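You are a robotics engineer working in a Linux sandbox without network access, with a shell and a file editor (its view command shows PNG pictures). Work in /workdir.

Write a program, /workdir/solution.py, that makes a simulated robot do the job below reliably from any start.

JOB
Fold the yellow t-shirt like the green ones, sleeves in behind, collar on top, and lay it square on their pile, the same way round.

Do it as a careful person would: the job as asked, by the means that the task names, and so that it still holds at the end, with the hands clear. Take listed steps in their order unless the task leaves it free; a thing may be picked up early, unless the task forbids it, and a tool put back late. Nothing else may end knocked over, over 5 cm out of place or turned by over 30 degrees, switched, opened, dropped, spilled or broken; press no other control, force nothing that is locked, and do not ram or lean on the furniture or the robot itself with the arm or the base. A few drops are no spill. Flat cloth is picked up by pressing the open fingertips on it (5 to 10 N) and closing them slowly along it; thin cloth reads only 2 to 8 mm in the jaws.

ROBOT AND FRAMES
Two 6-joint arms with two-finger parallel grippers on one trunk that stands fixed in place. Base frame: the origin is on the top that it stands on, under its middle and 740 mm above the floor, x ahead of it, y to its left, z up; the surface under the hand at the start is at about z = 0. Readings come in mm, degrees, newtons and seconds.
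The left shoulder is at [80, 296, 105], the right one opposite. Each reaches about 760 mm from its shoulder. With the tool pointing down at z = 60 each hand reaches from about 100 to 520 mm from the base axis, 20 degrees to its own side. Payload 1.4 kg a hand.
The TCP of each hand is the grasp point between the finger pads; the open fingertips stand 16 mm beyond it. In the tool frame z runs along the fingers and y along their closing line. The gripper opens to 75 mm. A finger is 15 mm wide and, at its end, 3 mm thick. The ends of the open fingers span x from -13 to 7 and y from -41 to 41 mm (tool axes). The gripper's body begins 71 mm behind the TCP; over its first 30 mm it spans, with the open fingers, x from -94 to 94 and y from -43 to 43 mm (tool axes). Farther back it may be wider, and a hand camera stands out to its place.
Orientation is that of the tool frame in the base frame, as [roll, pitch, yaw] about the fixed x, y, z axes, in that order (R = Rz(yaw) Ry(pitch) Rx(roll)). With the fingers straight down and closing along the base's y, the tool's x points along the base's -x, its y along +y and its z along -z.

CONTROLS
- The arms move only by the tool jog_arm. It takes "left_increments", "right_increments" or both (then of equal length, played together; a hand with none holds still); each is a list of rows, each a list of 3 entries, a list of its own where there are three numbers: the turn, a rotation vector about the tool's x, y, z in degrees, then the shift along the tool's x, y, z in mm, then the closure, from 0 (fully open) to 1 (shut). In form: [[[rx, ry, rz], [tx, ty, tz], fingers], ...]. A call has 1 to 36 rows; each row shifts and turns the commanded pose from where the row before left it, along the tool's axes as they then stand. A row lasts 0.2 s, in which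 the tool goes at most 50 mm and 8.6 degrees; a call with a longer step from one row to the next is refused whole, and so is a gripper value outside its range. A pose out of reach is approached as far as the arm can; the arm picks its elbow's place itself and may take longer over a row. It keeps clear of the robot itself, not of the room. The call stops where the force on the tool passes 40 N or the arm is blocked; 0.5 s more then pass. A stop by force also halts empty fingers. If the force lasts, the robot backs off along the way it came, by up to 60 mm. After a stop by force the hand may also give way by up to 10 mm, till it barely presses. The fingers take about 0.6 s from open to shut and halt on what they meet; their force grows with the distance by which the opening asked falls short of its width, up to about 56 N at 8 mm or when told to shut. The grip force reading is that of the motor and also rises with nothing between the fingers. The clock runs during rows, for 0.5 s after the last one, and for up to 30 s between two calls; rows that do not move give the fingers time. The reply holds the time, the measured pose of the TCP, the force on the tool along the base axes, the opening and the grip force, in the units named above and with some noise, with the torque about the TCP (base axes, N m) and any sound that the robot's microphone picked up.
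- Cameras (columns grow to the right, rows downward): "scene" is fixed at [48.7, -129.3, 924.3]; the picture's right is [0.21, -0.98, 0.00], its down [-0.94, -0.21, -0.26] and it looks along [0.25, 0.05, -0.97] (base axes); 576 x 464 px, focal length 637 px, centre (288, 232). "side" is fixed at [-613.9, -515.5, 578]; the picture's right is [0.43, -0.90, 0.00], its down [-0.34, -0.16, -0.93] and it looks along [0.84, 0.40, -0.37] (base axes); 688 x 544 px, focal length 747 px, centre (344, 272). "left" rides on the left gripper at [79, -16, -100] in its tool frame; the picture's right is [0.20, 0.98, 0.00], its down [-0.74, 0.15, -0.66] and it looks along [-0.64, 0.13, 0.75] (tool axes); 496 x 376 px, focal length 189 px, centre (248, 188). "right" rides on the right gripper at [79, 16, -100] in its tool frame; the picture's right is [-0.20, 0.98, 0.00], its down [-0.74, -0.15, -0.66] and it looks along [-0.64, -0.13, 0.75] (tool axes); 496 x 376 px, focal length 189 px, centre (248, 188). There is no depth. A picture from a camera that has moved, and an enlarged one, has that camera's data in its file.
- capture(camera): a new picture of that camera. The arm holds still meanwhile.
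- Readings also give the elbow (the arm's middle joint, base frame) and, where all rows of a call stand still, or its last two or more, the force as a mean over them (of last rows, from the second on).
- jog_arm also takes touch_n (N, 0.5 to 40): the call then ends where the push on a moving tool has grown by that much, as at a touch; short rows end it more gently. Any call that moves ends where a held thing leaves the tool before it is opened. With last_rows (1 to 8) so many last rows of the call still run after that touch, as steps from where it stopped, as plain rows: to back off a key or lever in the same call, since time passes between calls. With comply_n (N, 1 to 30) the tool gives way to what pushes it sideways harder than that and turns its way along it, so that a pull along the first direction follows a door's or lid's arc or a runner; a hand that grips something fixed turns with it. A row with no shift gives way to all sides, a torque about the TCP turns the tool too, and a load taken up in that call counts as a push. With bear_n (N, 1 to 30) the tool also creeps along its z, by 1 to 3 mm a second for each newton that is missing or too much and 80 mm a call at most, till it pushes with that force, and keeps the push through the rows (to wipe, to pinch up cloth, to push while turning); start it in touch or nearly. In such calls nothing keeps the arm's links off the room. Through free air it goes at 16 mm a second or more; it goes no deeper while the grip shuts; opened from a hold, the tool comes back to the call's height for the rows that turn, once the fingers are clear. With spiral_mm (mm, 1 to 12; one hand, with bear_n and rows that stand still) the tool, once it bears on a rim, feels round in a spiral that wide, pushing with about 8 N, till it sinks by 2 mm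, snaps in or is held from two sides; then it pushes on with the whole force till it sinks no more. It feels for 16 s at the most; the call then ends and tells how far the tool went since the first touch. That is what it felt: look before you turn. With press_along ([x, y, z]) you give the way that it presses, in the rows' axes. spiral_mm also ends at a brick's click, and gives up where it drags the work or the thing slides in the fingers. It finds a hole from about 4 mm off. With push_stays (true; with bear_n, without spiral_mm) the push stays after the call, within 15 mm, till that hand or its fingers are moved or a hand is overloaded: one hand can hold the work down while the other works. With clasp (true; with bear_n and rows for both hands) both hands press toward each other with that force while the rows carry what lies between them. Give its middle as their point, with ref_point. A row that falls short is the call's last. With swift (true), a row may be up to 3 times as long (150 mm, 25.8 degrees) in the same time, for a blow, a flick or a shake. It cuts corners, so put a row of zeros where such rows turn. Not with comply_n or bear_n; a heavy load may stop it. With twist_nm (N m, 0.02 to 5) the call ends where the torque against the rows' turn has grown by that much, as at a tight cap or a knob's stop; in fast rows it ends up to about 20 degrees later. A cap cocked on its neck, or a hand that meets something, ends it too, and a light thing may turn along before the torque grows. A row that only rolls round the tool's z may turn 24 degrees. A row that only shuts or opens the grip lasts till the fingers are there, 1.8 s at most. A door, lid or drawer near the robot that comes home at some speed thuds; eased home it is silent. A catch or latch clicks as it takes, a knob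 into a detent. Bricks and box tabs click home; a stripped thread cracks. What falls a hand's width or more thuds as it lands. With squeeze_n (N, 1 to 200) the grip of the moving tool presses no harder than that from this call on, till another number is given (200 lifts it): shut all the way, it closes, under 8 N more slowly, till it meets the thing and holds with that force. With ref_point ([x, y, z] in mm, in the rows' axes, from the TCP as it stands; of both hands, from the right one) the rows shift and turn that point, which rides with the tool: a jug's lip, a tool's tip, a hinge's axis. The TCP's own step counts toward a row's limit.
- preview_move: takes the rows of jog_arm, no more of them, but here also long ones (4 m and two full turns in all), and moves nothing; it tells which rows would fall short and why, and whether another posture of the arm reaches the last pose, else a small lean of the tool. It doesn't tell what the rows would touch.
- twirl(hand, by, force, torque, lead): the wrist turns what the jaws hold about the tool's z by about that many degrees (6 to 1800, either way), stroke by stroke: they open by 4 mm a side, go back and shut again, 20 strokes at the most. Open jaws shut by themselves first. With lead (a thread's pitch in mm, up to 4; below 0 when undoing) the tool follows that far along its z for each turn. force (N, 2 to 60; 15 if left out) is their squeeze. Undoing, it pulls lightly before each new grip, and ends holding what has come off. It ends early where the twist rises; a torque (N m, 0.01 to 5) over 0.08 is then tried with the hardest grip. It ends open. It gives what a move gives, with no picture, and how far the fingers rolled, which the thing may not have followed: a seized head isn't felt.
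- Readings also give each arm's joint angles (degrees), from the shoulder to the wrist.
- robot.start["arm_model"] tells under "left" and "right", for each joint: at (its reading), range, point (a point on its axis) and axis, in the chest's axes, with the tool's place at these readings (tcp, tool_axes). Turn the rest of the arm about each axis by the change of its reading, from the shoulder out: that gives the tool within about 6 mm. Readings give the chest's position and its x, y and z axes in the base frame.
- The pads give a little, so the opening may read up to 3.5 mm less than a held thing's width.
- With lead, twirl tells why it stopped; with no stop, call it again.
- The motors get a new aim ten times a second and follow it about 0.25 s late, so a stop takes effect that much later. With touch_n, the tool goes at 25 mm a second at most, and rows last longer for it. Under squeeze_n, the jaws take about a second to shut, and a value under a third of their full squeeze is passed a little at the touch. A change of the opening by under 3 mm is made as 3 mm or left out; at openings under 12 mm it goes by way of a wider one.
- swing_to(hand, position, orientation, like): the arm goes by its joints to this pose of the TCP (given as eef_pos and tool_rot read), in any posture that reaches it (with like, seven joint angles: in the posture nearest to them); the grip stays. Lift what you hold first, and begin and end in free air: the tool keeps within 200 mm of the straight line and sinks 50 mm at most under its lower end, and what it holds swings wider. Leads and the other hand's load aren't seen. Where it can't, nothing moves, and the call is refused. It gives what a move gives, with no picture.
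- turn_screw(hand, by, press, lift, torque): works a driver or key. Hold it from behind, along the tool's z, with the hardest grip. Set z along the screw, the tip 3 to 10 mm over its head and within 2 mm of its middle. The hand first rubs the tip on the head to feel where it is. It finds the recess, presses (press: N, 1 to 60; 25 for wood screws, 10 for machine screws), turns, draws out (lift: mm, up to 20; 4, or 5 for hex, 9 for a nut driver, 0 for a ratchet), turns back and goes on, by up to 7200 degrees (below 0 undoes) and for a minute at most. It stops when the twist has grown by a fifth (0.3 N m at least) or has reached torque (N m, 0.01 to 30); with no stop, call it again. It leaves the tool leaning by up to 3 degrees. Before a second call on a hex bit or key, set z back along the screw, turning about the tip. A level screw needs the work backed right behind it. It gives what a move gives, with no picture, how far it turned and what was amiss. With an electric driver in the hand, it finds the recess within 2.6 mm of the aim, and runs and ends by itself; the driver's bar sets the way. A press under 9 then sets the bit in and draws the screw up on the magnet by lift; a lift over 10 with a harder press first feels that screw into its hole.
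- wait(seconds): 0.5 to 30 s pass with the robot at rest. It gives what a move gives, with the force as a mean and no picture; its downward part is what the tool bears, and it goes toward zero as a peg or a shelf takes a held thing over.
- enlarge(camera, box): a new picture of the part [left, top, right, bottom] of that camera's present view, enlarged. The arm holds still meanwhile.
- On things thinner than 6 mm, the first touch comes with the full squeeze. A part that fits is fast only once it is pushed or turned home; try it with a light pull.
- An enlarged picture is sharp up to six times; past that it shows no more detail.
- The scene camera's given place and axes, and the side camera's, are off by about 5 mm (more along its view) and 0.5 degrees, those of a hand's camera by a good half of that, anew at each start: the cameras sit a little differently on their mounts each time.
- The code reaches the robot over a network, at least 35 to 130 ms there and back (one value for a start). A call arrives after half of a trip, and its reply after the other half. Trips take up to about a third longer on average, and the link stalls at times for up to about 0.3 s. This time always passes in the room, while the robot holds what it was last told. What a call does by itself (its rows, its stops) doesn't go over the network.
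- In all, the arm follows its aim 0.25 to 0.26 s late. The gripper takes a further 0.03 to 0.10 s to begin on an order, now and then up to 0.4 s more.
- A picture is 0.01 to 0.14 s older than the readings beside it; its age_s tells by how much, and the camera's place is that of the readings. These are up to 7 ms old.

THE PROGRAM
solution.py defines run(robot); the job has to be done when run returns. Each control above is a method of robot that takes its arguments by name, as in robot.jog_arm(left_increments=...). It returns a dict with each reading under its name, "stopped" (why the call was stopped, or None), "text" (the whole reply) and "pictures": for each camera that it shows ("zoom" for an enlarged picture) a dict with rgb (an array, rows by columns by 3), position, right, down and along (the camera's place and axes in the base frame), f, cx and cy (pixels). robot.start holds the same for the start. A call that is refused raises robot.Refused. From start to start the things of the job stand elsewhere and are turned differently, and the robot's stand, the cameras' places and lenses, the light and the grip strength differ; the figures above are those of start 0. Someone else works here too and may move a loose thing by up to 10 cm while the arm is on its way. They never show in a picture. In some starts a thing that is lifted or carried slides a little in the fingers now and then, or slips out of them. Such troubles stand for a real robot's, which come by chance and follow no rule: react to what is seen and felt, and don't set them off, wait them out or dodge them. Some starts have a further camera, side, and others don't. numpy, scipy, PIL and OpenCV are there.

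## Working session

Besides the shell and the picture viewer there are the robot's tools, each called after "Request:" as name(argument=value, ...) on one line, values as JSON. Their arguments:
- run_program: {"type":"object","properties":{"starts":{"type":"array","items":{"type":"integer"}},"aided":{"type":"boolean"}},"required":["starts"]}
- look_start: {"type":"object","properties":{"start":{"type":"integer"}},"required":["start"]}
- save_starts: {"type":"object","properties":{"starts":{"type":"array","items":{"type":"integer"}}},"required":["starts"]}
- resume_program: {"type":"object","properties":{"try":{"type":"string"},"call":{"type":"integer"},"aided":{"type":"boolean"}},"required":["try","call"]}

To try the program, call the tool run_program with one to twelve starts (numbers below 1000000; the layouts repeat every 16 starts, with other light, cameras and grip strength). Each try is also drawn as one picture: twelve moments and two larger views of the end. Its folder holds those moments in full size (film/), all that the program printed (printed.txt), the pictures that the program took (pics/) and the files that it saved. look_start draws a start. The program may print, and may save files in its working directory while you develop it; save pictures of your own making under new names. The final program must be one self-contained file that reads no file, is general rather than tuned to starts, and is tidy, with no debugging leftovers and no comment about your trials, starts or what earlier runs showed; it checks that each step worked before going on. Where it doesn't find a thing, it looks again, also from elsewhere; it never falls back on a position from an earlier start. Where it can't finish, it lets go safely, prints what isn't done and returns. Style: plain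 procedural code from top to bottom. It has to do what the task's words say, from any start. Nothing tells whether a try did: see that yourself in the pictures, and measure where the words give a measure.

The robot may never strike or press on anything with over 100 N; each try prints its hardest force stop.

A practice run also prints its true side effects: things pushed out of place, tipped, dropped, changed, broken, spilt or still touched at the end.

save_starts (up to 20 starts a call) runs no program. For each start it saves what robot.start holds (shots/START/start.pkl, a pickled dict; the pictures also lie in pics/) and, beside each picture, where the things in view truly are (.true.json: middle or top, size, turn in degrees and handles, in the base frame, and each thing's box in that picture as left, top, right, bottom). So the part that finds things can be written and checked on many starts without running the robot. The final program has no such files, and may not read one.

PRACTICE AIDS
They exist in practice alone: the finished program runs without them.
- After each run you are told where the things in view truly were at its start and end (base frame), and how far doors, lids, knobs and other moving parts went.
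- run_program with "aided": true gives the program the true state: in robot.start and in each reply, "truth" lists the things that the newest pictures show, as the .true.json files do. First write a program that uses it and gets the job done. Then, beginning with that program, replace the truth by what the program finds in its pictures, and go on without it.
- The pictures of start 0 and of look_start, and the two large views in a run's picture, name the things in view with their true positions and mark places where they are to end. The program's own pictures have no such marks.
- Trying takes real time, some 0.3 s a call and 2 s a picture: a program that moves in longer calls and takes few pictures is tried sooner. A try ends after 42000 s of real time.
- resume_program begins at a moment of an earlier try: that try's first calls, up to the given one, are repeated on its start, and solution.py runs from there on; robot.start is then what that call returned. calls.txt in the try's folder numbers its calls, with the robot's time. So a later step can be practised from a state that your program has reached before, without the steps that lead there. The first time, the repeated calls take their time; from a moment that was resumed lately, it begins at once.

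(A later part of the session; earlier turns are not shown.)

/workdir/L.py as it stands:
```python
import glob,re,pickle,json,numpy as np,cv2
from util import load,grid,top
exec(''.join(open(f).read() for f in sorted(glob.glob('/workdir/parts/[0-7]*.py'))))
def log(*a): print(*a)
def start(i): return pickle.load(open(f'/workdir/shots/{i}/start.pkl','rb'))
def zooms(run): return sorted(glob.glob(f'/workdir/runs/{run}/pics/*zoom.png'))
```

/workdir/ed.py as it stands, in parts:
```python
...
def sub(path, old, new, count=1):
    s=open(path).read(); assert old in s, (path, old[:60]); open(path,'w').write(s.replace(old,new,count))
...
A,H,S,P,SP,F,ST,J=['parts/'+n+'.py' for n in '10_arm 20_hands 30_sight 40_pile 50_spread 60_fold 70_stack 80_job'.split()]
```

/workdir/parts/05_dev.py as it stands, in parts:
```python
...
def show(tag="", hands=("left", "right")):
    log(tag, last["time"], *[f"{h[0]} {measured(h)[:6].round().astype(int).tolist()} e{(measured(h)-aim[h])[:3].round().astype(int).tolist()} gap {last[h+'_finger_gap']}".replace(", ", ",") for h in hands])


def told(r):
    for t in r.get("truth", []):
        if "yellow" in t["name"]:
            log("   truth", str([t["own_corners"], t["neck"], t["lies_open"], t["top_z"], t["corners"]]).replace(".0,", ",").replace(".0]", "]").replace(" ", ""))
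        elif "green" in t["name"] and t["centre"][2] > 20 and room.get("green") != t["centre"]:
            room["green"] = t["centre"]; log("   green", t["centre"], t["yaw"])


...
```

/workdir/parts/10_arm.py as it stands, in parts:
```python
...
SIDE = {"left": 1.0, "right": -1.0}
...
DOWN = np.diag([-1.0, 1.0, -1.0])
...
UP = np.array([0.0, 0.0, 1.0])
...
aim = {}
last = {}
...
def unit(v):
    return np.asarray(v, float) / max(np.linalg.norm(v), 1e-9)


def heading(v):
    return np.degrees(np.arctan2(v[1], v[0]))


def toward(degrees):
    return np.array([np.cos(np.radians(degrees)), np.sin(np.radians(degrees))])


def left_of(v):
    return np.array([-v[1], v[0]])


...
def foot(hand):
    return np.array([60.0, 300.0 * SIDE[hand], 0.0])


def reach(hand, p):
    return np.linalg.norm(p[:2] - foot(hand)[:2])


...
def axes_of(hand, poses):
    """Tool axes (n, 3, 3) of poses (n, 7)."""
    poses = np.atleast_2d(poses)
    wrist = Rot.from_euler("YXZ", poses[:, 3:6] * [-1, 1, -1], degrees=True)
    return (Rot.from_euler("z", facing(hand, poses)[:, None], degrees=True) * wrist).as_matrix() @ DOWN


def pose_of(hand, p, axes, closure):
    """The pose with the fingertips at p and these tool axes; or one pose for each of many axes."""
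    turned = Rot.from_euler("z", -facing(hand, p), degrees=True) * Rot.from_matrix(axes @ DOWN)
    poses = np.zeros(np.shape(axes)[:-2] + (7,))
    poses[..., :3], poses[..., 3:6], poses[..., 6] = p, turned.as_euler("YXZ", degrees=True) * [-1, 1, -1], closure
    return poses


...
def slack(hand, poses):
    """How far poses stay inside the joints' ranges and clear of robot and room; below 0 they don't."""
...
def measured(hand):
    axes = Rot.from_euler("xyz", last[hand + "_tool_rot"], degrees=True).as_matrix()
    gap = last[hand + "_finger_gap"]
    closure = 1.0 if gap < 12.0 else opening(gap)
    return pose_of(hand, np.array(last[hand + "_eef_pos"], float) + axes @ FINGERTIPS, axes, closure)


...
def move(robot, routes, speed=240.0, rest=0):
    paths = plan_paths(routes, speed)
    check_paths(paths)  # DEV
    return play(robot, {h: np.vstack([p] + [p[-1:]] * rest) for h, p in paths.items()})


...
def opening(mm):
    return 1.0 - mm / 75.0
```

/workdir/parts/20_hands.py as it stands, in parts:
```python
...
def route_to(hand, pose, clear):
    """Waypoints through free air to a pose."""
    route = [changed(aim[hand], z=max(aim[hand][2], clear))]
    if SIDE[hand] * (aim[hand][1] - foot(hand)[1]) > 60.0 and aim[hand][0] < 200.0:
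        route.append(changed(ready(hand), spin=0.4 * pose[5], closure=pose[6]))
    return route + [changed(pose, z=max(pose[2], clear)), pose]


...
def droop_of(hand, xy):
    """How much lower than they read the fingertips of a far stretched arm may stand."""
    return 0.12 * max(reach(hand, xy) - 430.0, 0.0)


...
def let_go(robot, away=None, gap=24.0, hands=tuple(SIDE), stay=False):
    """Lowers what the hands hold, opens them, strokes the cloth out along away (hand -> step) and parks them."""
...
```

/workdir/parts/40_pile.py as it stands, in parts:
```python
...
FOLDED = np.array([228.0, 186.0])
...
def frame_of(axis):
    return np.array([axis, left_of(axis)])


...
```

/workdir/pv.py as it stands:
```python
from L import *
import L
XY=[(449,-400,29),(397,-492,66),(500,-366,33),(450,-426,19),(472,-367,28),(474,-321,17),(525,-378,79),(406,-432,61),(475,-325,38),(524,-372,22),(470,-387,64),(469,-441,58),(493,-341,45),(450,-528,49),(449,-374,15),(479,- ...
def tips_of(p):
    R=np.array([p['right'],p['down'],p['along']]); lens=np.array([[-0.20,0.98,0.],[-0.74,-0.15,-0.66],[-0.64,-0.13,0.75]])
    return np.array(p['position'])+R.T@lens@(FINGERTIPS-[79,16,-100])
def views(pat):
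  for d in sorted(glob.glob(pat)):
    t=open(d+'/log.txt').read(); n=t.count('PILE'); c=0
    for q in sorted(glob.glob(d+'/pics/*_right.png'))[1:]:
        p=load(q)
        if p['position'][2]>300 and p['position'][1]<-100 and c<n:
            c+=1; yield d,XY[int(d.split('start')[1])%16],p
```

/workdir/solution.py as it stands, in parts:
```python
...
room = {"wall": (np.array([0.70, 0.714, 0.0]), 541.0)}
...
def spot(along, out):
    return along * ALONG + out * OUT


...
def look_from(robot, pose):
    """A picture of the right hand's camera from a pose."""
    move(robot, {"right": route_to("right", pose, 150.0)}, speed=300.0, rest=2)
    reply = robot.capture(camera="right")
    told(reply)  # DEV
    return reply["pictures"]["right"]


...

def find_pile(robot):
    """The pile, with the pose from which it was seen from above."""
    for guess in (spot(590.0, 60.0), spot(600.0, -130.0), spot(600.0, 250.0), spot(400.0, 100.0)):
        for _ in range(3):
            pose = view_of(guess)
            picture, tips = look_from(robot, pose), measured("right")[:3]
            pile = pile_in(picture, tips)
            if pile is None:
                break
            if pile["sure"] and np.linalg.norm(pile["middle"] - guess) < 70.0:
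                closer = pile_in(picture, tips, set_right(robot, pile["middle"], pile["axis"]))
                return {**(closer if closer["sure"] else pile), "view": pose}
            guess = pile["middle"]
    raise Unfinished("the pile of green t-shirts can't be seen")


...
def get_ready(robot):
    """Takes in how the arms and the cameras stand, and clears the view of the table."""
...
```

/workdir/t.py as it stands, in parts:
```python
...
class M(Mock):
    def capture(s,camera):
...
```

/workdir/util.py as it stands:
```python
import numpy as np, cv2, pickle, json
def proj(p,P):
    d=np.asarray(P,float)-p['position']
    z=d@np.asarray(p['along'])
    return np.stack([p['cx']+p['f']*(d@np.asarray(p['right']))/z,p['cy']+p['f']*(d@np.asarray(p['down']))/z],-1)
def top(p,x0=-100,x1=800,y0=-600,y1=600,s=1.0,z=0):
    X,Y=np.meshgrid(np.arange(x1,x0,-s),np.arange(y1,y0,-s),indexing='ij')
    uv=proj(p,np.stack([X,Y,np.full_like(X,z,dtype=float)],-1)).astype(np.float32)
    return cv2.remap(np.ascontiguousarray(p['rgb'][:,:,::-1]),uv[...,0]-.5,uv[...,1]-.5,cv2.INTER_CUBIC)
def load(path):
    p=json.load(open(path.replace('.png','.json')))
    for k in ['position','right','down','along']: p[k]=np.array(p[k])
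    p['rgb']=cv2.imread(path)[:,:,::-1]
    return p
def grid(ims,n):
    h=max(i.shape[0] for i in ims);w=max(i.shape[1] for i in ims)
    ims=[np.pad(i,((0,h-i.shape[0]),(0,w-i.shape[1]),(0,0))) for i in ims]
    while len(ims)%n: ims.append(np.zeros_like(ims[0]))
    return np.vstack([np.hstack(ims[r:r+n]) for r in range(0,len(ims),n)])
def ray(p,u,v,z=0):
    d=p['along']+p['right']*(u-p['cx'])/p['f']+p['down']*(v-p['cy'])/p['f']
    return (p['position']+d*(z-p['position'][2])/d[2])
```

```bash
cd /workdir && for k in 48 55 49; do echo "== $k"; awk '/STRIP/{f=1} /HALF/{exit} f' runs/030_start$k/log.txt | grep -v "truth\|STRIP" | cut -c1-170; done
```

```text
== 48
  hover 55.3 l [319,253,25,-1,0,-58] e[-5,1,5] gap 35.8 r [98,48,31,0,0,4] e[1,-2,11] gap 36.5
  edge left 1.5 [327. 252.   4.]
  edge right 20.5 [97. 51.  5.]
  edge right -14.5 [81. 69.  5.]
  edge right -3.5 [94. 51.  5.]
  pinch 62.7 l [335,242,2,1,-1,-59] e[-1,2,15] gap 2.0 r [105,41,5,-18,1,4] e[-7,-3,19] gap 0.0
  hover 65.3 r [100,38,19,-2,0,4] e[1,-9,-1] gap 41.6
  edge right 23.5 [101.  51.   6.]
  edge right -23.5 [83. 75.  4.]
  edge right 6.5 [105.  49.   6.]
  pinch 72.5 r [117,38,5,-18,0,4] e[-7,-4,19] gap 2.0
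  past 75.0 [10, 8, 7, 8, 7, 9, 8, 9, 11, 12, 12, 14, 15, 16, 16, 21, 28, 35] [16. 32.]
  past 76.4 [1, 2, 0, 1, 1, 2, 3, 3, 4, 5, 8, 7, 7, 9, 6, 10, 18, 24] [ 3. 16.]
  hover 86.3 l [542,34,46,26,22,-38] e[-5,4,11] gap 37.4 r [340,-220,22,-1,2,-26] e[-10,-5,2] gap 36.7
  edge left 12.5 [550.  30.   9.]
  edge right -0.5 [ 354. -215.    1.]
  edge left 4.5 [558.  19.  11.]
  pinch 92.3 l [559,26,9,38,25,-38] e[18,-12,27] gap 1.8 r [346,-208,0,2,-1,-28] e[10,-5,17] gap 2.6
  past 94.5 [35, 33, 34, 33, 34, 35, 34, 33, 33, 31, 29, 27, 23, 21, 22, 20, 20, 99] [60. 43.]
  past 96.1 [-16, -12, -7, -4, 0, 2, 6, 5, 6, 7, 6, 7, 6, 5, 6, 6, 5, 4] [-8. 11.]
  hover 105.3 l [127,-60,33,-1,-1,10] e[-4,4,11] gap 37.8
  edge left 5.5 [129. -66.   8.]
  pinch 108.8 l [143,-65,6,1,0,12] e[-9,-3,18] gap 2.3
  hover 112.8 r [222,-200,23,-2,1,34] e[-10,-6,1] gap 37.3
  edge right -4.5 [ 234. -194.    3.]
  edge right 1.5 [ 236. -186.    3.]
  pinch 118.2 r [235,-170,2,2,0,34] e[4,-3,14] gap 2.3
  lifted 121.0 l [145,-79,188,18,1,-31] e[6,-8,-12] gap 2.3 r [231,-182,187,21,20,62] e[0,-6,-13] gap 2.3
== 55
  hover 56.8 l [328,256,28,1,3,-59] e[-11,0,8] gap 37.4 r [101,43,33,-1,1,17] e[-2,-5,13] gap 36.4
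  edge left 10.5 [345. 255.   4.]
  edge right 14.5 [102.  49.   8.]
  edge left 6.5 [333. 258.   0.]
  edge right -4.5 [95. 64.  8.]
  pinch 62.5 l [343,248,-1,3,3,-60] e[-2,-3,15] gap 2.2 r [105,44,7,-17,0,17] e[-4,-1,20] gap 0.7
  hover 65.8 r [104,34,19,-2,0,17] e[-1,-11,-1] gap 42.5
  edge right 3.5 [106.  48.   8.]
  pinch 69.3 r [117,43,7,2,1,18] e[-7,5,19] gap 2.5
  past 71.5 [16, 17, 17, 14, 14, 13, 13, 11, 11, 10, 8, 8, 6, 6, 7, 8, 9, 9] [31. 16.]
  past 73.0 [-3, -1, 0, 0, 2, 3, 3, 4, 5, 6, 6, 5, 5, 4, 4, 5, 8, 7] [-1. 10.]
  hover 86.8 l [529,48,43,22,19,-40] e[-6,2,10] gap 36.7 r [359,-208,21,-1,2,-26] e[-6,-5,1] gap 37.4
  edge left 17.5 [538.  44.  11.]
  edge right -9.5 [ 368. -202.    1.]
  edge left 3.5 [550.  29.  14.]
  edge right -8.5 [ 361. -193.    2.]
  edge right -8.5 [ 353. -187.    2.]
  pinch 96.3 l [554,32,12,34,21,-40] e[21,-17,26] gap 3.2 r [344,-179,2,3,0,-28] e[11,-4,18] gap 2.5
  past 98.8 [6, -2, -3, -11, -5, -2, 1, 2, 2, 3, 2, 0, -1, -3, -3, -5, -5, -7] [-5. -6.]
  past 99.8 [11, 1, 0, -10, -2, 0, 1, 3, 4, 4, 2, 0, 1, -2, -3, -5, -6, -7] [-0. -5.]
  hover 113.7 l [133,-77,31,-1,-1,10] e[-3,7,9] gap 37.8
  edge left 2.5 [134. -86.  12.]
  pinch 117.2 l [146,-85,10,1,-1,10] e[-10,0,22] gap 2.5
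  hover 121.2 r [215,-194,21,-1,1,35] e[-8,-6,-1] gap 38.5
  edge right -4.5 [ 225. -187.    2.]
  edge right 2.5 [ 227. -179.    2.]
  pinch 126.7 r [225,-162,2,3,1,36] e[4,0,15] gap 2.5
  lifted 129.5 l [154,-97,205,21,2,-33] e[9,-7,5] gap 2.2 r [226,-177,188,31,30,64] e[5,-8,-12] gap 2.5
== 49
  hover 55.5 l [318,256,26,1,3,-57] e[-11,1,6] gap 35.3 r [96,38,31,-1,1,4] e[-2,-8,11] gap 35.3
  edge left 2.5 [337. 254.   4.]
  edge right 18.5 [97. 47.  8.]
  edge right -15.5 [85. 67.  9.]
  edge right -5.5 [98. 47.  9.]
  pinch 62.7 l [345,244,1,4,4,-58] e[2,2,15] gap 2.7 r [111,38,8,-18,1,4] e[-7,-5,20] gap 0.0
  hover 65.2 r [97,31,21,-2,1,5] e[-2,-11,1] gap 42.6
  edge right 21.5 [99. 46.  7.]
  edge right -19.5 [85. 67.  8.]
  edge right -5.5 [107.  44.  10.]
  pinch 72.3 r [121,33,8,-18,1,4] e[-7,-5,20] gap 0.0
  hover 80.6 l [320,261,26,1,0,-42] e[-10,4,6] gap 36.9 r [125,-8,26,-1,1,27] e[-5,-8,6] gap 35.7
  edge left -6.5 [327. 258.   1.]
  edge right 2.5 [129.   1.   8.]
  edge left 5.5 [336. 250.   1.]
  pinch 86.5 l [343,236,0,4,0,-43] e[0,3,16] gap 3.0 r [136,-5,6,2,2,29] e[-9,7,16] gap 1.9
  past 88.6 [3, 4, 3, 4, 7, 13, 16, 18, 20, 20, 22, 23, 23, 25, 24, 23, 19, 16] [ 9. 45.]
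  past 90.0 [0, 2, 2, 4, 3, 5, 5, 7, 9, 9, 9, 10, 9, 12, 14, 16, 16, 14] [ 5. 27.]
  hover 99.4 l [537,42,46,26,22,-37] e[-6,3,12] gap 37.6 r [334,-210,23,-2,2,-23] e[-10,-3,3] gap 36.9
  edge left 17.5 [549.  36.  16.]
  edge right 3.5 [ 345. -206.    3.]
  edge left 16.5 [556.  23.  17.]
  edge left 9.5 [565.   9.  19.]
  pinch 107.3 l [567,15,19,39,24,-37] e[19,-13,30] gap 1.9 r [339,-199,2,2,0,-25] e[7,-4,17] gap 2.3
  past 109.8 [38, 36, 36, 36, 34, 32, 29, 24, 27, 26, 24, 23, 21, 18, 17, 17, 14, 15] [60. 35.]
  past 111.4 [8, 11, 10, 10, 11, 9, 9, 8, 8, 8, 7, 6, 5, 3, 4, 3, 2, 2] [21.  7.]
  hover 120.9 l [123,-70,33,-1,-1,11] e[-2,6,11] gap 37.2
  edge left 7.5 [124. -77.   9.]
  pinch 124.4 l [138,-76,7,1,-1,11] e[-7,0,19] gap 2.3
  hover 128.6 r [210,-191,23,0,1,39] e[-3,-4,1] gap 38.0
  edge right -7.5 [ 212. -189.    4.]
  edge right 5.5 [ 214. -177.    4.]
  pinch 133.9 r [214,-159,3,2,1,39] e[3,0,14] gap 3.4
  lifted 137.0 l [144,-88,205,21,2,-32] e[10,-6,5] gap 1.9 r [210,-174,186,29,25,68] e[1,-7,-14] gap 3.0
```

```bash
cd /workdir && head -40 runs/030_start52/log.txt | cut -c1-190; for d in runs/019_start*; do echo $d $(grep "^LOOK" $d/log.txt | awk '{printf "%s:%s ", $2, $4}') $(grep -m1 STRIP $d/log.txt | awk '{print "FLAT", $2}'); done
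```

```text
   truth [[[195,-189,2],[161,-141,2],[174,-181,23],[252,-148,2]],[207,-104,2],0.21,78,[[133,-224,2],[241,-271,35],[327,-157,50],[161,-63,19]]]
   green [472.0, -367.0, 31.0] -62.0
LOOK 2.4 area 30 print 0 []
  hover 5.1 r [154,-174,46,-11,1,-1] e[-4,-6,8] gap 43.0
  pinch 8.5 r [165,-166,23,-10,1,0] e[-2,4,7] gap 0.0
  hover 11.9 r [154,-173,40,-12,1,0] e[-5,-5,8] gap 45.0
  pinch 15.2 r [166,-167,15,-10,1,0] e[-1,3,5] gap 1.8
   truth [[[195,-190,2],[164,-142,2],[174,-182,18],[255,-148,1]],[212,-100,2],0.21,70,[[135,-228,2],[235,-271,18],[331,-158,47],[163,-65,21]]]
LOOK 25.1 area 30 print 0 []
  hover 28.4 r [274,-233,28,-1,0,-23] e[-4,-1,8] gap 34.2
  pinch 32.2 r [273,-230,11,0,-1,-24] e[-1,-4,20] gap 6.2
   truth [[[262,-165,2],[257,-148,1],[293,-71,1],[347,-143,1]],[266,-63,14],0.26,56,[[203,-300,24],[237,-309,19],[370,-123,7],[188,-46,8]]]
  hover 45.5 r [196,-64,28,-2,1,28] e[-5,-8,8] gap 37.0
  pinch 48.9 r [205,-59,4,0,0,28] e[-1,2,15] gap 2.0
   truth [[[246,126,2],[318,96,16],[324,-151,1],[330,-45,11]],[272,-229,2],0.32,63,[[229,-273,16],[279,-279,6],[352,72,12],[224,129,2]]]
  hover 57.7 l [252,134,28,-1,-1,-37] e[-5,2,8] gap 37.0
  pinch 61.1 l [255,123,5,1,-2,-38] e[-2,-1,14] gap 2.0
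  widen 397 390
  widen 417 416
   truth [[[125,180,2],[235,162,2],[464,-105,2],[460,86,14]],[410,-163,2],0.55,31,[[84,113,7],[376,-210,19],[467,-90,8],[128,191,2]]]
LOOK 73.9 area 79 print 0 ['ends']
  hover 78.2 l [98,120,24,-1,-1,19] e[-2,5,4] gap 37.5 r [430,86,50,30,2,-1] e[-3,-3,17] gap 35.0
  pinch 82.0 l [109,113,4,0,1,22] e[1,0,14] gap 3.0 r [442,91,-1,33,1,-2] e[6,11,18] gap 2.0
  widen 334 318
  widen 354 330
   truth [[[183,108,5],[277,20,28],[444,-4,1],[310,-163,26]],[492,-29,8],0.44,36,[[288,-196,18],[520,9,11],[201,119,2],[112,39,19]]]
LOOK 95.3 area 64 print 0 ['ends', 'ends']
  hover 99.2 l [125,62,28,-2,-1,17] e[-3,6,8] gap 36.8 r [474,28,46,29,-2,4] e[-7,-3,14] gap 36.0
  pinch 103.3 l [136,53,5,0,1,19] e[-1,-1,14] gap 4.0 r [489,32,1,32,-3,4] e[5,10,17] gap 4.0
  widen 353 339
  widen 373 354
   truth [[[170,88,4],[141,-32,2],[431,-127,2],[326,-21,1]],[366,-208,2],0.32,59,[[91,64,18],[359,-226,2],[434,-117,2],[139,97,7]]]
LOOK 116.2 area 46 print 0 ['ends', 'ends', 'ends']
  hover 118.9 r [358,-205,32,-1,0,-9] e[-5,-3,12] gap 36.8
  pinch 123.1 r [363,-197,3,1,0,-10] e[3,-3,14] gap 2.8
   truth [[[223,96,2],[321,106,12],[220,-96,44],[389,-76,1]],[235,-286,3],0.44,48,[[220,-298,3],[312,-219,9],[333,105,13],[197,142,9]]]
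  hover 137.4 r [230,128,38,0,0,-109] e[-1,-4,14] gap 37.5
  pinch 140.7 r [235,129,1,1,-1,-110] e[4,7,17] gap 0.0
  hover 143.2 r [232,124,33,0,-1,-110] e[1,-2,9] gap 42.0
  pinch 146.6 r [235,123,3,2,-1,-111] e[5,7,18] gap 2.8
runs/019_start32 2.4:30 33.0:107 52.6:137 FLAT 52.6
runs/019_start33 2.4:30 31.3:108 50.5:135 FLAT 50.5
runs/019_start34 2.6:30 31.9:103 51.7:133 FLAT 51.7
runs/019_start35 2.5:30 34.6:101 54.5:130 FLAT 54.5
runs/019_start36 2.4:31 25.8:31 78.0:79 97.8:72 117.7:53 137.2:48 188.1:77
runs/019_start37 2.4:29 35.0:83 55.1:104 79.2:108 105.3:92 125.1:88 145.2:87 164.4:127 183.7:130
runs/019_start38 2.7:30 39.7:98 60.6:102 80.0:128 FLAT 80.0
runs/019_start39 2.4:30 32.0:115 51.9:138 FLAT 51.9
runs/019_start40 2.6:31 31.9:100 57.0:132 FLAT 57.0
runs/019_start41 2.4:30 72.9:64 92.8:76 113.7:56 135.2:100 155.1:97
runs/019_start42 2.4:30 32.3:107 51.7:143 FLAT 51.7
runs/019_start43 2.4:30 33.2:89 51.6:103 71.9:133 FLAT 71.9
```

```bash
cd /workdir && cp -r parts parts_030 && cat > parts/65_slide.py <<'E'


# ---------------------------------------------------------------- bringing the pile within reach
# A pile that stands too far off for the left hand is slid nearer with two fingertips, and put back afterwards.

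FAR, NEAR, RUN_UP = 766.0, 742.0, 32.0


def left_reach(middle, axis):
    """How far the left hand has to reach to lay a shirt on a pile that stands so."""
    return max(reach("left", middle + np.array(place) @ frame_of(axis)) for place in ((-105.0, 62.0), (75.0, 62.0)))


def push_for(middle, axis, step, lead):
    """How to slide a pile by a step, with the fingertips leading by about so many degrees: cost, hand and first touch."""
    way, frame = unit(step), frame_of(axis)
    beside, line = np.outer([27.0, -27.0], left_of(way)), frame @ way + 1e-6
    a, b = middle + beside + np.outer(((-0.5 * np.sign(line) * FOLDED - beside @ frame.T) / line).max(1), way)
    leads, rolls, flips = np.array([(k, roll, flip) for k in np.arange(-30.0, 71.0, 5.0) for roll in np.arange(-16.0, 17.0, 4.0) for flip in (0.0, 180.0)]).T
    turns = Rot.from_euler("ZXY", np.stack([np.full(len(leads), heading(a - b) - 90.0), rolls, -leads], 1), degrees=True)
    axes = (turns * Rot.from_rotvec(np.outer(flips, UP), degrees=True)).as_matrix() @ DOWN
    found = []
    for hand in SIDE:
        poses = [pose_of(hand, np.array([*(0.5 * (a + b) + shift), 16.0]), axes, max(opening(np.linalg.norm(a - b)), 0.0))
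                 for shift in (np.zeros(2), -RUN_UP * way, step + 10.0 * way)]
        fits = np.min([slack(hand, some) for some in poses], axis=0)
        cost = 2.0 * np.maximum(lead - leads, 0.0) + 0.3 * np.maximum(leads - 35.0, 0.0) + np.abs(rolls) + 0.02 * np.abs(poses[0][:, 5])
        cost -= 20.0 * np.minimum(fits, 0.0)
        found.append((cost.min(), hand, poses[0][np.argmin(cost)]))
    return min(found, key=lambda f: f[0])


def step_nearer(pile):
    """The step by which the pile is best slid nearer."""
    middle, axis, found = pile["middle"], pile["axis"], []
    for turn in np.arange(-50.0, 51.0, 7.0):
        way = toward(heading(foot("left")[:2] - middle) + turn)
        length = next((k for k in np.arange(30.0, 300.0, 10.0) if left_reach(middle + k * way, axis) < NEAR), 300.0)
        step = length * way
        cost = push_for(middle, axis, step, 5.0)[0] + push_for(middle + step, axis, -step, 30.0)[0]
        found.append((cost + 0.4 * length + 2.0 * max(290.0 - reach("right", middle + step), 0.0), step))
    return min(found, key=lambda f: f[0])[1]


def slide_pile(robot, middle, axis, step, lead):
    """Slides the pile by a step; the fingertips skim the table, so that they push its lowest shirt."""
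    _, hand, touch = push_for(middle, axis, step, lead)
    axes, way = axes_of(hand, touch)[0], unit(step)

    def at(shift, z):
        return pose_of(hand, np.array([*(touch[:2] + shift), z]), axes, touch[6])

    low = 0.5 * droop_of(hand, touch) - 3.0
    if not move(robot, {hand: route_to(hand, at(-RUN_UP * way, 40.0), 130.0)}, speed=300.0):
        return
    show("  behind", [hand])  # DEV
    aside = np.clip((aim[hand][:2] - measured(hand)[:2]) @ left_of(way), -12.0, 12.0) * left_of(way)
    if move(robot, {hand: [at(aside - RUN_UP * way, low), at(aside, low), at(aside + 0.5 * step, low), at(aside + step - 10.0 * way, low)]}, speed=70.0):
        show("  pushed", [hand]); log("   ", last[hand + "_force"])  # DEV
        rest = np.clip(touch[:2] + step - measured(hand)[:2], -35.0, 35.0)
        move(robot, {hand: [at(aim[hand][:2] - touch[:2] + rest, low)]}, speed=50.0)
        show("  pushed", [hand]); told(robot.capture(camera=hand))  # DEV
    back = measured(hand)[:2] - touch[:2] - 25.0 * way
    move(robot, {hand: [at(back, 25.0), at(back - 10.0 * way, 130.0)]})
    if hand == "left":
        let_go(robot, hands=[hand])
E
python - <<E
from L import *
from pv import XY
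import time
for k in range(16):
    x,y,hd=XY[k]; p={'middle':np.array([x,y],float),'axis':toward(hd)}
    if left_reach(p['middle'],p['axis'])<FAR-12: continue
    t=time.time(); s=step_nearer(p); t=time.time()-t
    out=''
    for m,st,ld in ((p['middle'],s,5.),(p['middle']+s,-s,30.)):
        c,h,q=push_for(m,p['axis'],st,ld); ax=axes_of(h,q)[0]
        out+=f' | {h} c{c:.0f} {q[:6].round().astype(int).tolist()} gap {75*(1-q[6]):.0f} lead {np.degrees(np.arctan2(ax[:2,2]@unit(st),-ax[2,2])):.0f} dz {ax[2,1]*75*(1-q[6]):.0f}'
    print(k,round(left_reach(p['middle'],p['axis'])),'d',round(np.linalg.norm(s)),'dir',round(heading(s)-hd),(p['middle']+s).round(),out.replace(', ',','),round(t,1))
E
```

```text
1 895 d 160 dir 25 [ 394. -332.]  | right c10 [399,-618,16,6,7,-109] gap 60 lead 1 dz -8 | right c15 [392,-206,16,-14,-21,-47] gap 60 lead 24 dz -4 0.5
3 780 d 60 dir 56 [ 465. -368.]  | right c17 [422,-534,16,6,16,38] gap 65 lead 13 dz 18 | right c1 [494,-260,16,9,-34,73] gap 65 lead 30 dz -0 0.5
6 860 d 120 dir 30 [ 485. -265.]  | right c58 [567,-498,16,20,-9,-109] gap 58 lead -20 dz -16 | right c17 [443,-145,16,1,-34,-62] gap 58 lead 34 dz -16 0.5
7 830 d 100 dir 32 [ 400. -332.]  | right c9 [413,-556,16,5,8,65] gap 56 lead 3 dz 8 | right c5 [393,-208,16,-11,-28,-60] gap 56 lead 30 dz -4 0.5
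9 777 d 50 dir 74 [ 519. -322.]  | right c49 [533,-468,16,19,3,50] gap 56 lead -5 dz 16 | right c1 [510,-226,16,9,-34,75] gap 56 lead 34 dz 0 0.5
10 815 d 80 dir 35 [ 458. -308.]  | right c27 [489,-508,16,14,8,60] gap 54 lead -1 dz 15 | right c2 [439,-187,16,-7,-29,-76] gap 54 lead 30 dz -0 0.4
11 852 d 120 dir 32 [ 469. -321.]  | right c14 [469,-566,16,10,8,-107] gap 56 lead 2 dz -12 | right c37 [469,-196,16,3,-25,-58] gap 56 lead 24 dz -15 0.4
13 909 d 180 dir 44 [ 440. -348.]  | right c70 [457,-647,16,29,-9,16] gap 60 lead -27 dz -0 | right c1 [433,-229,16,13,-33,67] gap 60 lead 32 dz 0 0.4
15 767 d 30 dir 36 [ 481. -334.]  | right c2 [471,-485,16,-2,5,-112] gap 54 lead 5 dz 0 | right c17 [489,-213,16,8,-33,-74] gap 54 lead 31 dz -15 0.4
```

```bash
cd /workdir && ls parts && python - <<'E'
from ed import *
sub(ST,'''def find_pile(robot):
    """The pile, with the pose from which it was seen from above."""
    for guess in (spot(590.0, 60.0), spot(600.0, -130.0), spot(600.0, 250.0), spot(400.0, 100.0)):''','''def find_pile(robot, *guesses):
    """The pile, with the pose from which it was seen from above."""
    for guess in guesses + (spot(590.0, 60.0), spot(600.0, -130.0), spot(600.0, 250.0), spot(400.0, 100.0)):''')
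sub('parts/05_dev.py','''        elif "green" in t["name"] and t["centre"][2] > 20 and room.get("green") != t["centre"]:
            room["green"] = t["centre"]; log("   green", t["centre"], t["yaw"])''','''        elif "green" in t["name"] and room.get(("green", t["centre"][2] > 20)) != t["centre"]:
            room["green", t["centre"][2] > 20] = t["centre"]; log("   green", t["centre"], t["yaw"] + 90, t["tilt"])''')
E
cat > x_push.py <<'E'


def run(robot):
    get_ready(robot)
    home = find_pile(robot)
    step = step_nearer(home)
    log("STEP", step.round())
    slide_pile(robot, home["middle"], home["axis"], step, 5.0)
    near = find_pile(robot, home["middle"] + step)
    step = home["middle"] - near["middle"]
    log("STEP", step.round())
    slide_pile(robot, near["middle"], near["axis"], step, 30.0)
    look_from(robot, home["view"])
    let_go(robot)
E
cat parts/*.py x_push.py > solution.py && python -c "import ast;ast.parse(open('/workdir/solution.py').read())"
```

```text
05_dev.py
10_arm.py
20_hands.py
30_sight.py
40_pile.py
50_spread.py
60_fold.py
65_slide.py
70_stack.py
80_job.py
```

Request:
run_program(starts=[65,67,70,71,73,74,75,77], aided=true)

```text
start 65: the program ran to its end; ended at 46 s after 23 calls; force stops 1, the hardest at 40 N; side effects: fair pile was pushed out of place; picture: runs/031_start65/film.png
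truly, at the start (base frame, mm): yellow stamped t-shirt middle [228.0, -173.0, 30.0], its own corners (two of the hem, then the upper outer ends) [[195.0, -189.0, 2.0], [161.0, -141.0, 2.0], [174.0, -181.0, 23.0], [252.0, -148.0, 2.0]], the middle of its top edge [207.0, -104.0, 2.0], 21% lying open; folded green t-shirt middle [397.0, -492.0, 31.0], turned -24.0 degrees; folded green t-shirt middle [397.0, -480.0, 10.0], turned -27.0 degrees
truly, at the end (base frame, mm): yellow stamped t-shirt middle [228.0, -173.0, 30.0], its own corners (two of the hem, then the upper outer ends) [[195.0, -189.0, 2.0], [161.0, -141.0, 2.0], [174.0, -181.0, 23.0], [252.0, -148.0, 2.0]], the middle of its top edge [207.0, -104.0, 2.0], 21% lying open; folded green t-shirt middle [395.0, -349.0, 31.0], turned -30.0 degrees; folded green t-shirt middle [398.0, -327.0, 10.0], turned -30.0 degrees

start 67: the program ran to its end; ended at 40 s after 24 calls; force stops 0; side effects: none; picture: runs/031_start67/film.png
truly, at the start (base frame, mm): yellow stamped t-shirt middle [228.0, -173.0, 30.0], its own corners (two of the hem, then the upper outer ends) [[195.0, -189.0, 2.0], [161.0, -141.0, 2.0], [174.0, -181.0, 23.0], [252.0, -148.0, 2.0]], the middle of its top edge [207.0, -104.0, 2.0], 21% lying open; folded green t-shirt middle [450.0, -426.0, 31.0], turned -71.0 degrees; folded green t-shirt middle [453.0, -417.0, 10.0], turned -73.0 degrees
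truly, at the end (base frame, mm): yellow stamped t-shirt middle [228.0, -173.0, 30.0], its own corners (two of the hem, then the upper outer ends) [[195.0, -189.0, 2.0], [161.0, -141.0, 2.0], [174.0, -181.0, 23.0], [252.0, -148.0, 2.0]], the middle of its top edge [207.0, -104.0, 2.0], 21% lying open; folded green t-shirt middle [464.0, -426.0, 31.0], turned -75.0 degrees; folded green t-shirt middle [462.0, -421.0, 10.0], turned -78.0 degrees

start 70: the program ran to its end; ended at 46 s after 24 calls; force stops 0; side effects: none; picture: runs/031_start70/film.png
truly, at the start (base frame, mm): yellow stamped t-shirt middle [228.0, -173.0, 30.0], its own corners (two of the hem, then the upper outer ends) [[195.0, -189.0, 2.0], [161.0, -141.0, 2.0], [174.0, -181.0, 23.0], [252.0, -148.0, 2.0]], the middle of its top edge [207.0, -104.0, 2.0], 21% lying open; folded green t-shirt middle [525.0, -378.0, 31.0], turned -11.0 degrees; folded green t-shirt middle [524.0, -370.0, 10.0], turned -14.0 degrees
truly, at the end (base frame, mm): yellow stamped t-shirt middle [228.0, -173.0, 30.0], its own corners (two of the hem, then the upper outer ends) [[195.0, -189.0, 2.0], [161.0, -141.0, 2.0], [174.0, -181.0, 23.0], [252.0, -148.0, 2.0]], the middle of its top edge [207.0, -104.0, 2.0], 21% lying open; folded green t-shirt middle [523.0, -380.0, 31.0], turned 0.0 degrees; folded green t-shirt middle [526.0, -377.0, 10.0], turned -5.0 degrees

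start 71: the program ran to its end; ended at 42 s after 23 calls; force stops 1, the hardest at 40 N; side effects: fair pile was pushed out of place; picture: runs/031_start71/film.png
truly, at the start (base frame, mm): yellow stamped t-shirt middle [228.0, -173.0, 30.0], its own corners (two of the hem, then the upper outer ends) [[195.0, -189.0, 2.0], [161.0, -141.0, 2.0], [174.0, -181.0, 23.0], [252.0, -148.0, 2.0]], the middle of its top edge [207.0, -104.0, 2.0], 21% lying open; folded green t-shirt middle [406.0, -432.0, 31.0], turned -29.0 degrees; folded green t-shirt middle [404.0, -417.0, 10.0], turned -31.0 degrees
truly, at the end (base frame, mm): yellow stamped t-shirt middle [228.0, -173.0, 30.0], its own corners (two of the hem, then the upper outer ends) [[195.0, -189.0, 2.0], [161.0, -141.0, 2.0], [174.0, -181.0, 23.0], [252.0, -148.0, 2.0]], the middle of its top edge [207.0, -104.0, 2.0], 21% lying open; folded green t-shirt middle [414.0, -330.0, 31.0], turned -36.0 degrees; folded green t-shirt middle [415.0, -321.0, 10.0], turned -37.0 degrees

start 73: the program ran to its end; ended at 38 s after 24 calls; force stops 0; side effects: none; picture: runs/031_start73/film.png
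truly, at the start (base frame, mm): yellow stamped t-shirt middle [228.0, -173.0, 30.0], its own corners (two of the hem, then the upper outer ends) [[195.0, -189.0, 2.0], [161.0, -141.0, 2.0], [174.0, -181.0, 23.0], [252.0, -148.0, 2.0]], the middle of its top edge [207.0, -104.0, 2.0], 21% lying open; folded green t-shirt middle [524.0, -372.0, 31.0], turned -68.0 degrees; folded green t-shirt middle [528.0, -362.0, 10.0], turned -71.0 degrees
truly, at the end (base frame, mm): yellow stamped t-shirt middle [228.0, -173.0, 30.0], its own corners (two of the hem, then the upper outer ends) [[195.0, -189.0, 2.0], [161.0, -141.0, 2.0], [174.0, -181.0, 23.0], [252.0, -148.0, 2.0]], the middle of its top edge [207.0, -104.0, 2.0], 21% lying open

start 74: the program ran to its end; ended at 36 s after 22 calls; force stops 0; side effects: none; picture: runs/031_start74/film.png
truly, at the start (base frame, mm): yellow stamped t-shirt middle [228.0, -173.0, 30.0], its own corners (two of the hem, then the upper outer ends) [[195.0, -189.0, 2.0], [161.0, -141.0, 2.0], [174.0, -181.0, 23.0], [252.0, -148.0, 2.0]], the middle of its top edge [207.0, -104.0, 2.0], 21% lying open; folded green t-shirt middle [470.0, -387.0, 31.0], turned -26.0 degrees; folded green t-shirt middle [469.0, -374.0, 10.0], turned -28.0 degrees
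truly, at the end (base frame, mm): yellow stamped t-shirt middle [228.0, -173.0, 30.0], its own corners (two of the hem, then the upper outer ends) [[195.0, -189.0, 2.0], [161.0, -141.0, 2.0], [174.0, -181.0, 23.0], [252.0, -148.0, 2.0]], the middle of its top edge [207.0, -104.0, 2.0], 21% lying open; folded green t-shirt middle [478.0, -391.0, 31.0], turned -22.0 degrees; folded green t-shirt middle [483.0, -390.0, 10.0], turned -23.0 degrees

start 75: the program ran to its end; ended at 41 s after 21 calls; force stops 1, the hardest at 40 N; side effects: none; picture: runs/031_start75/film.png
truly, at the start (base frame, mm): yellow stamped t-shirt middle [228.0, -173.0, 30.0], its own corners (two of the hem, then the upper outer ends) [[195.0, -189.0, 2.0], [161.0, -141.0, 2.0], [174.0, -181.0, 23.0], [252.0, -148.0, 2.0]], the middle of its top edge [207.0, -104.0, 2.0], 21% lying open; folded green t-shirt middle [469.0, -441.0, 31.0], turned -32.0 degrees; folded green t-shirt middle [468.0, -425.0, 10.0], turned -35.0 degrees
truly, at the end (base frame, mm): yellow stamped t-shirt middle [228.0, -173.0, 30.0], its own corners (two of the hem, then the upper outer ends) [[195.0, -189.0, 2.0], [161.0, -141.0, 2.0], [174.0, -181.0, 23.0], [252.0, -148.0, 2.0]], the middle of its top edge [207.0, -104.0, 2.0], 21% lying open; folded green t-shirt middle [461.0, -401.0, 31.0], turned -50.0 degrees; folded green t-shirt middle [469.0, -408.0, 10.0], turned -49.0 degrees

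start 77: the program ran to its end; ended at 40 s after 24 calls; force stops 0; side effects: fair pile was pushed out of place; picture: runs/031_start77/film.png
truly, at the start (base frame, mm): yellow stamped t-shirt middle [228.0, -173.0, 30.0], its own corners (two of the hem, then the upper outer ends) [[195.0, -189.0, 2.0], [161.0, -141.0, 2.0], [174.0, -181.0, 23.0], [252.0, -148.0, 2.0]], the middle of its top edge [207.0, -104.0, 2.0], 21% lying open; folded green t-shirt middle [450.0, -528.0, 31.0], turned -41.0 degrees; folded green t-shirt middle [453.0, -515.0, 10.0], turned -43.0 degrees
truly, at the end (base frame, mm): yellow stamped t-shirt middle [233.0, -176.0, 25.0], its own corners (two of the hem, then the upper outer ends) [[195.0, -189.0, 2.0], [161.0, -144.0, 2.0], [176.0, -184.0, 23.0], [254.0, -148.0, 1.0]], the middle of its top edge [210.0, -105.0, 3.0], 20% lying open; folded green t-shirt middle [494.0, -456.0, 31.0], turned -40.0 degrees; folded green t-shirt middle [497.0, -448.0, 10.0], turned -41.0 degrees
```

```bash
cd /workdir; for k in 65 71 75 77 70 67 73 74; do echo "== $k"; grep -v "truth" runs/031_start$k/log.txt | cut -c1-170; done
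```

```text
== 65
   green [397.0, -492.0, 31.0] 66.0 0
   green [397.0, -480.0, 10.0] 63.0 0
PILE 6.6 [ 429.8 -489.9   66.8    0.4   -6.4    5.3] 1.4 False
PILE 11.1 [ 392.7 -499.3   67.9   -2.     1.8   18.1] 1.6 True
  corner [12. -5.]
PILE 14.1 [ 401.3 -490.    67.4   -0.5    0.3   18.8] 1.8 True
STEP [ -4. 170.]
  behind 17.0 r [400,-633,43,3,8,-111] e[-5,14,3] gap 59.5
  pushed 21.0 r [415,-472,13,11,4,-94] e[10,-17,13] gap 59.0
    [6.6, -7.0, 6.1]
  pushed 22.4 r [404,-444,12,12,4,-91] e[14,-16,13] gap 59.0
   green [397.0, -300.0, 15.0] 62.0 7
   green [396.0, -288.0, 10.0] 60.0 0
   green [397.0, -300.0, 31.0] 62.0 0
PILE 27.7 [ 405.1 -294.7   64.2   -0.6   -0.6   18.4] 1.4 True
  corner [-5.  6.]
PILE 30.5 [ 397.8 -296.8   64.3   -0.8    0.4   19.9] 1.5 True
STEP [   4. -193.]
  behind 32.9 r [395,-135,32,-8,-26,-31] e[0,3,-8] gap 60.7
STOP stopped in row 15 (right hand): the force on the tool passed its limit at 40 N (the readings are from after the stop); the commanded pose is now the measured one [] 
   green [395.0, -349.0, 31.0] 60.0 0
   green [398.0, -327.0, 10.0] 60.0 0
== 71
   green [406.0, -432.0, 31.0] 61.0 0
   green [404.0, -417.0, 10.0] 59.0 0
PILE 6.5 [ 399.4 -434.4   61.7    0.1    2.2   14. ] 2.5 True
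PILE 11.0 [ 405.7 -445.9   62.1   -1.7    1.3    8.5] 1.8 True
  corner [13.  5.]
PILE 13.8 [ 407.7 -432.3   61.6    0.8    1.    10.8] 2.0 True
STEP [ -6. 100.]
  behind 17.2 r [417,-583,48,5,9,63] e[0,6,8] gap 57.3
  pushed 20.3 r [416,-500,7,11,3,73] e[7,-32,9] gap 57.3
    [4.1, -10.4, 6.3]
  pushed 21.7 r [413,-466,7,11,2,78] e[10,-34,9] gap 57.3
   green [414.0, -337.0, 31.0] 55.0 0
   green [414.0, -327.0, 10.0] 54.0 0
   green [414.0, -330.0, 31.0] 54.0 0
   green [415.0, -321.0, 10.0] 53.0 0
PILE 26.1 [ 403.1 -340.5   55.4   -1.3    2.9   20.2] 1.8 True
  corner [13. -4.]
PILE 28.7 [ 413.8 -332.4   55.1   -0.2    1.5   19.6] 2.0 True
STEP [  -6. -100.]
  behind 31.2 r [421,-173,36,-6,-32,-42] e[-2,2,-4] gap 56.8
STOP stopped in row 8 (right hand): the force on the tool passed its limit at 40 N (the readings are from after the stop); the commanded pose is now the measured one [] [
== 75
   green [469.0, -441.0, 31.0] 58.0 0
PILE 6.5 [ 473.1 -433.8   60.7    0.7   -1.    16.9] 1.9 True
   green [468.0, -425.0, 10.0] 55.0 0
  corner [-12.   4.]
PILE 9.5 [ 463.8 -441.9   61.1   -0.4    0.2   15.4] 2.0 True
STEP [-14. 119.]
  behind 12.9 r [481,-592,45,18,3,51] e[-1,2,5] gap 54.6
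  pushed 16.1 r [476,-485,11,23,-6,62] e[10,-32,10] gap 54.4
    [6.8, -8.7, 3.2]
  pushed 17.6 r [467,-450,11,23,-7,66] e[13,-31,10] gap 54.4
   green [475.0, -320.0, 10.0] 49.0 0
   green [469.0, -320.0, 31.0] 49.0 0
   green [469.0, -316.0, 31.0] 48.0 0
   green [476.0, -318.0, 10.0] 48.0 0
PILE 21.5 [ 479.2 -309.2   50.2    0.3   -3.4    5.1] 1.6 True
  corner [-14.   9.]
PILE 24.2 [ 463.8 -314.3   50.4   -0.6   -0.6   11.7] 1.7 True
STEP [   0. -128.]
  behind 27.5 r [460,-162,46,-1,-34,-82] e[-4,0,6] gap 54.1
STOP stopped in row 14 (right hand): the force on the tool passed its limit at 40 N (the readings are from after the stop); the commanded pose is now the measured one [] 
   green [461.0, -401.0, 31.0] 40.0 0
== 77
PILE 6.5 [ 474.6 -520.8   49.1    3.    -4.5   46.4] 1.9 True
   green [450.0, -528.0, 31.0] 49.0 0
   green [453.0, -515.0, 10.0] 47.0 0
PILE 9.0 [ 447.4 -538.1   50.1   -1.7   -2.1   27.5] 1.8 True
  corner [14. 13.]
PILE 11.8 [ 446.2 -518.9   49.9    1.5   -1.8   31.7] 2.2 True
STEP [-47. 153.]
  behind 14.0 r [479,-645,46,28,1,0] e[-9,10,6] gap 64.5
  pushed 17.7 r [448,-486,5,30,-7,12] e[8,-7,2] gap 64.5
    [7.0, -5.1, 1.4]
  pushed 18.9 r [432,-472,6,30,-7,13] e[9,-8,3] gap 64.5
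   green [392.0, -353.0, 10.0] 51.0 0
   green [384.0, -349.0, 31.0] 52.0 0
   green [383.0, -348.0, 31.0] 52.0 0
PILE 23.2 [ 375.6 -341.2   52.     1.4   -0.7   32.6] 2.3 True
  corner [-2. -2.]
PILE 25.7 [ 375.9 -343.5   52.     1.1   -0.7   32.3] 2.3 True
STEP [  70. -175.]
  behind 27.6 r [310,-217,42,18,-27,50] e[-14,-3,2] gap 62.3
  pushed 32.0 r [407,-404,1,33,-13,18] e[-6,1,4] gap 62.3
    [-9.5, 6.0, 4.9]
  pushed 33.0 r [407,-412,1,33,-11,17] e[-5,8,4] gap 62.3
   green [497.0, -448.0, 10.0] 49.0 0
   green [494.0, -456.0, 31.0] 50.0 0
== 70
   green [525.0, -378.0, 31.0] 79.0 0
   green [524.0, -370.0, 10.0] 76.0 0
PILE 6.7 [ 540.6 -362.9   79.5    2.4    0.2    5.6] 2.3 True
PILE 11.3 [ 532.9 -391.3   81.1   -0.7    0.9    5.3] 1.6 True
  corner [11. -4.]
PILE 14.1 [ 538.7 -381.1   80.8    0.7    0.1    3.8] 1.7 True
STEP [-16. 149.]
  behind 16.9 r [551,-523,51,15,5,-103] e[-4,8,11] gap 55.4
  pushed 20.5 r [556,-382,25,21,-3,-91] e[17,-23,22] gap 55.3
    [10.4, -3.0, 7.2]
  pushed 21.9 r [541,-345,26,21,-3,-87] e[22,-19,23] gap 55.3
   green [505.0, -213.0, 10.0] 78.0 0
   green [503.0, -207.0, 18.0] 84.0 6
   green [503.0, -207.0, 31.0] 83.0 0
   green [505.0, -213.0, 10.0] 77.0 0
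PILE 27.4 [ 520.5 -206.3   83.7    0.6   -0.5   -0.5] 3.3 True
  corner [-5.  8.]
PILE 30.0 [ 512.3 -210.4   83.9    0.1    0.8    4.3] 3.3 True
STEP [  26. -171.]
  behind 32.3 r [475,-64,45,11,-8,-55] e[-14,-2,5] gap 55.6
  pushed 36.3 r [539,-218,12,18,1,-75] e[8,35,11] gap 55.6
    [6.6, 7.6, 8.1]
  pushed 37.6 r [532,-248,13,20,3,-79] e[19,40,13] gap 55.4
   green [527.0, -370.0, 10.0] 83.0 0
   green [525.0, -372.0, 31.0] 88.0 0
   green [523.0, -380.0, 31.0] 90.0 0
   green [526.0, -377.0, 10.0] 85.0 0
== 67
   green [450.0, -426.0, 31.0] 19.0 0
   green [453.0, -417.0, 10.0] 17.0 0
PILE 6.6 [ 456.8 -429.    16.9   -0.7   -0.8   19.8] 1.8 True
  corner [4. 5.]
PILE 10.3 [ 458.7 -422.7   16.7    0.3   -1.2   20.1] 1.8 True
STEP [17. 68.]
  behind 12.7 r [419,-549,50,5,17,39] e[-5,10,10] gap 63.2
  pushed 15.3 r [454,-515,10,12,9,45] e[-1,-43,12] gap 63.5
    [2.7, -12.9, 7.5]
  pushed 16.8 r [461,-481,11,15,8,50] e[11,-45,13] gap 63.4
   green [450.0, -381.0, 10.0] 18.0 0
   green [451.0, -378.0, 31.0] 21.0 0
   green [450.0, -370.0, 31.0] 20.0 0
   green [449.0, -374.0, 10.0] 17.0 0
PILE 21.2 [ 523.2 -350.6   18.1    0.7   -9.9    2.9] 1.0 True
  corner [-67.   5.]
  corner [-2. -1.]
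PILE 25.8 [ 456.3 -367.8   18.8   -1.4   -0.6   24.4] 1.5 True
STEP [  2. -55.]
  behind 27.9 r [439,-237,45,4,-33,78] e[-12,2,5] gap 55.9
  pushed 30.3 r [468,-307,4,13,-31,67] e[2,8,7] gap 55.9
    [4.2, 1.5, 3.9]
  pushed 31.6 r [458,-327,4,16,-32,63] e[6,8,7] gap 55.9
   green [462.0, -421.0, 10.0] 12.0 0
   green [464.0, -426.0, 31.0] 15.0 0
== 73
   green [524.0, -372.0, 31.0] 22.0 0
   green [528.0, -362.0, 10.0] 19.0 0
PILE 6.6 [ 552.7 -388.    19.5   -3.    -6.8    3.4] 1.9 True
PILE 8.6 [ 531.8 -365.    17.8   -1.    -1.4   30.8] 1.6 True
  corner [2. 1.]
PILE 12.4 [ 533.1 -363.6   17.8   -0.8   -1.6   30.3] 1.6 True
STEP [-12.  49.]
  behind 14.8 r [555,-479,49,20,-1,53] e[-7,6,9] gap 54.0
  pushed 16.9 r [559,-435,6,23,-6,58] e[8,-21,4] gap 54.0
    [13.1, -7.1, 2.2]
  pushed 18.3 r [547,-405,6,23,-8,61] e[12,-21,4] gap 54.0
   green [518.0, -306.0, 10.0] 17.0 0
   green [516.0, -299.0, 31.0] 17.0 0
   green [518.0, -305.0, 10.0] 17.0 0
PILE 22.1 [ 544.7 -298.1   13.5   -5.1   -5.8   17.3] 2.0 True
  corner [-20.  12.]
PILE 24.3 [ 523.2 -291.3   13.4   -3.8   -1.9   21.9] 2.4 True
STEP [ 10. -72.]
  behind 26.4 r [504,-164,48,2,-29,93] e[-2,3,8] gap 54.8
  pushed 28.9 r [520,-234,4,8,-25,83] e[-1,27,5] gap 54.4
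    [8.1, 10.8, 9.7]
  pushed 30.3 r [524,-272,3,10,-25,78] e[3,24,4] gap 54.4
   green [531.0, -360.0, 10.0] 17.0 0
   green [534.0, -366.0, 31.0] 17.0 0
   green [534.0, -368.0, 31.0] 17.0 0
   green [531.0, -361.0, 10.0] 16.0 0
== 74
   green [470.0, -387.0, 31.0] 64.0 0
   green [469.0, -374.0, 10.0] 62.0 0
PILE 6.6 [ 468.  -387.9   64.4   -0.7    3.2   21.3] 1.8 True
  corner [ 6. -8.]
PILE 9.6 [ 478.1 -385.9   64.1   -0.4    1.3   16.8] 1.9 True
STEP [-13.  79.]
  behind 12.7 r [509,-530,51,16,6,57] e[6,7,11] gap 54.5
  pushed 15.5 r [495,-480,14,23,-2,62] e[16,-42,14] gap 54.5
    [7.0, -10.9, 5.2]
  pushed 16.9 r [490,-446,14,23,-3,66] e[20,-43,14] gap 54.5
   green [465.0, -317.0, 31.0] 61.0 0
   green [467.0, -310.0, 10.0] 60.0 0
   green [465.0, -307.0, 31.0] 61.0 0
   green [466.0, -300.0, 10.0] 59.0 0
PILE 20.8 [ 478.1 -312.    60.3   -0.7   -0.1   10.4] 1.9 True
  corner [ 4. 10.]
PILE 23.4 [ 471.3 -303.1   60.     0.8    1.1   10.2] 2.0 True
STEP [  7. -83.]
  behind 26.1 r [452,-152,39,-2,-32,-65] e[-7,-3,-1] gap 54.5
  pushed 28.9 r [470,-258,5,7,-34,-84] e[-5,-4,8] gap 54.5
    [8.2, 6.0, 3.8]
  pushed 29.7 r [469,-263,5,8,-34,-85] e[-4,-3,8] gap 54.5
   green [478.0, -391.0, 31.0] 68.0 0
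   green [483.0, -390.0, 10.0] 67.0 0
```

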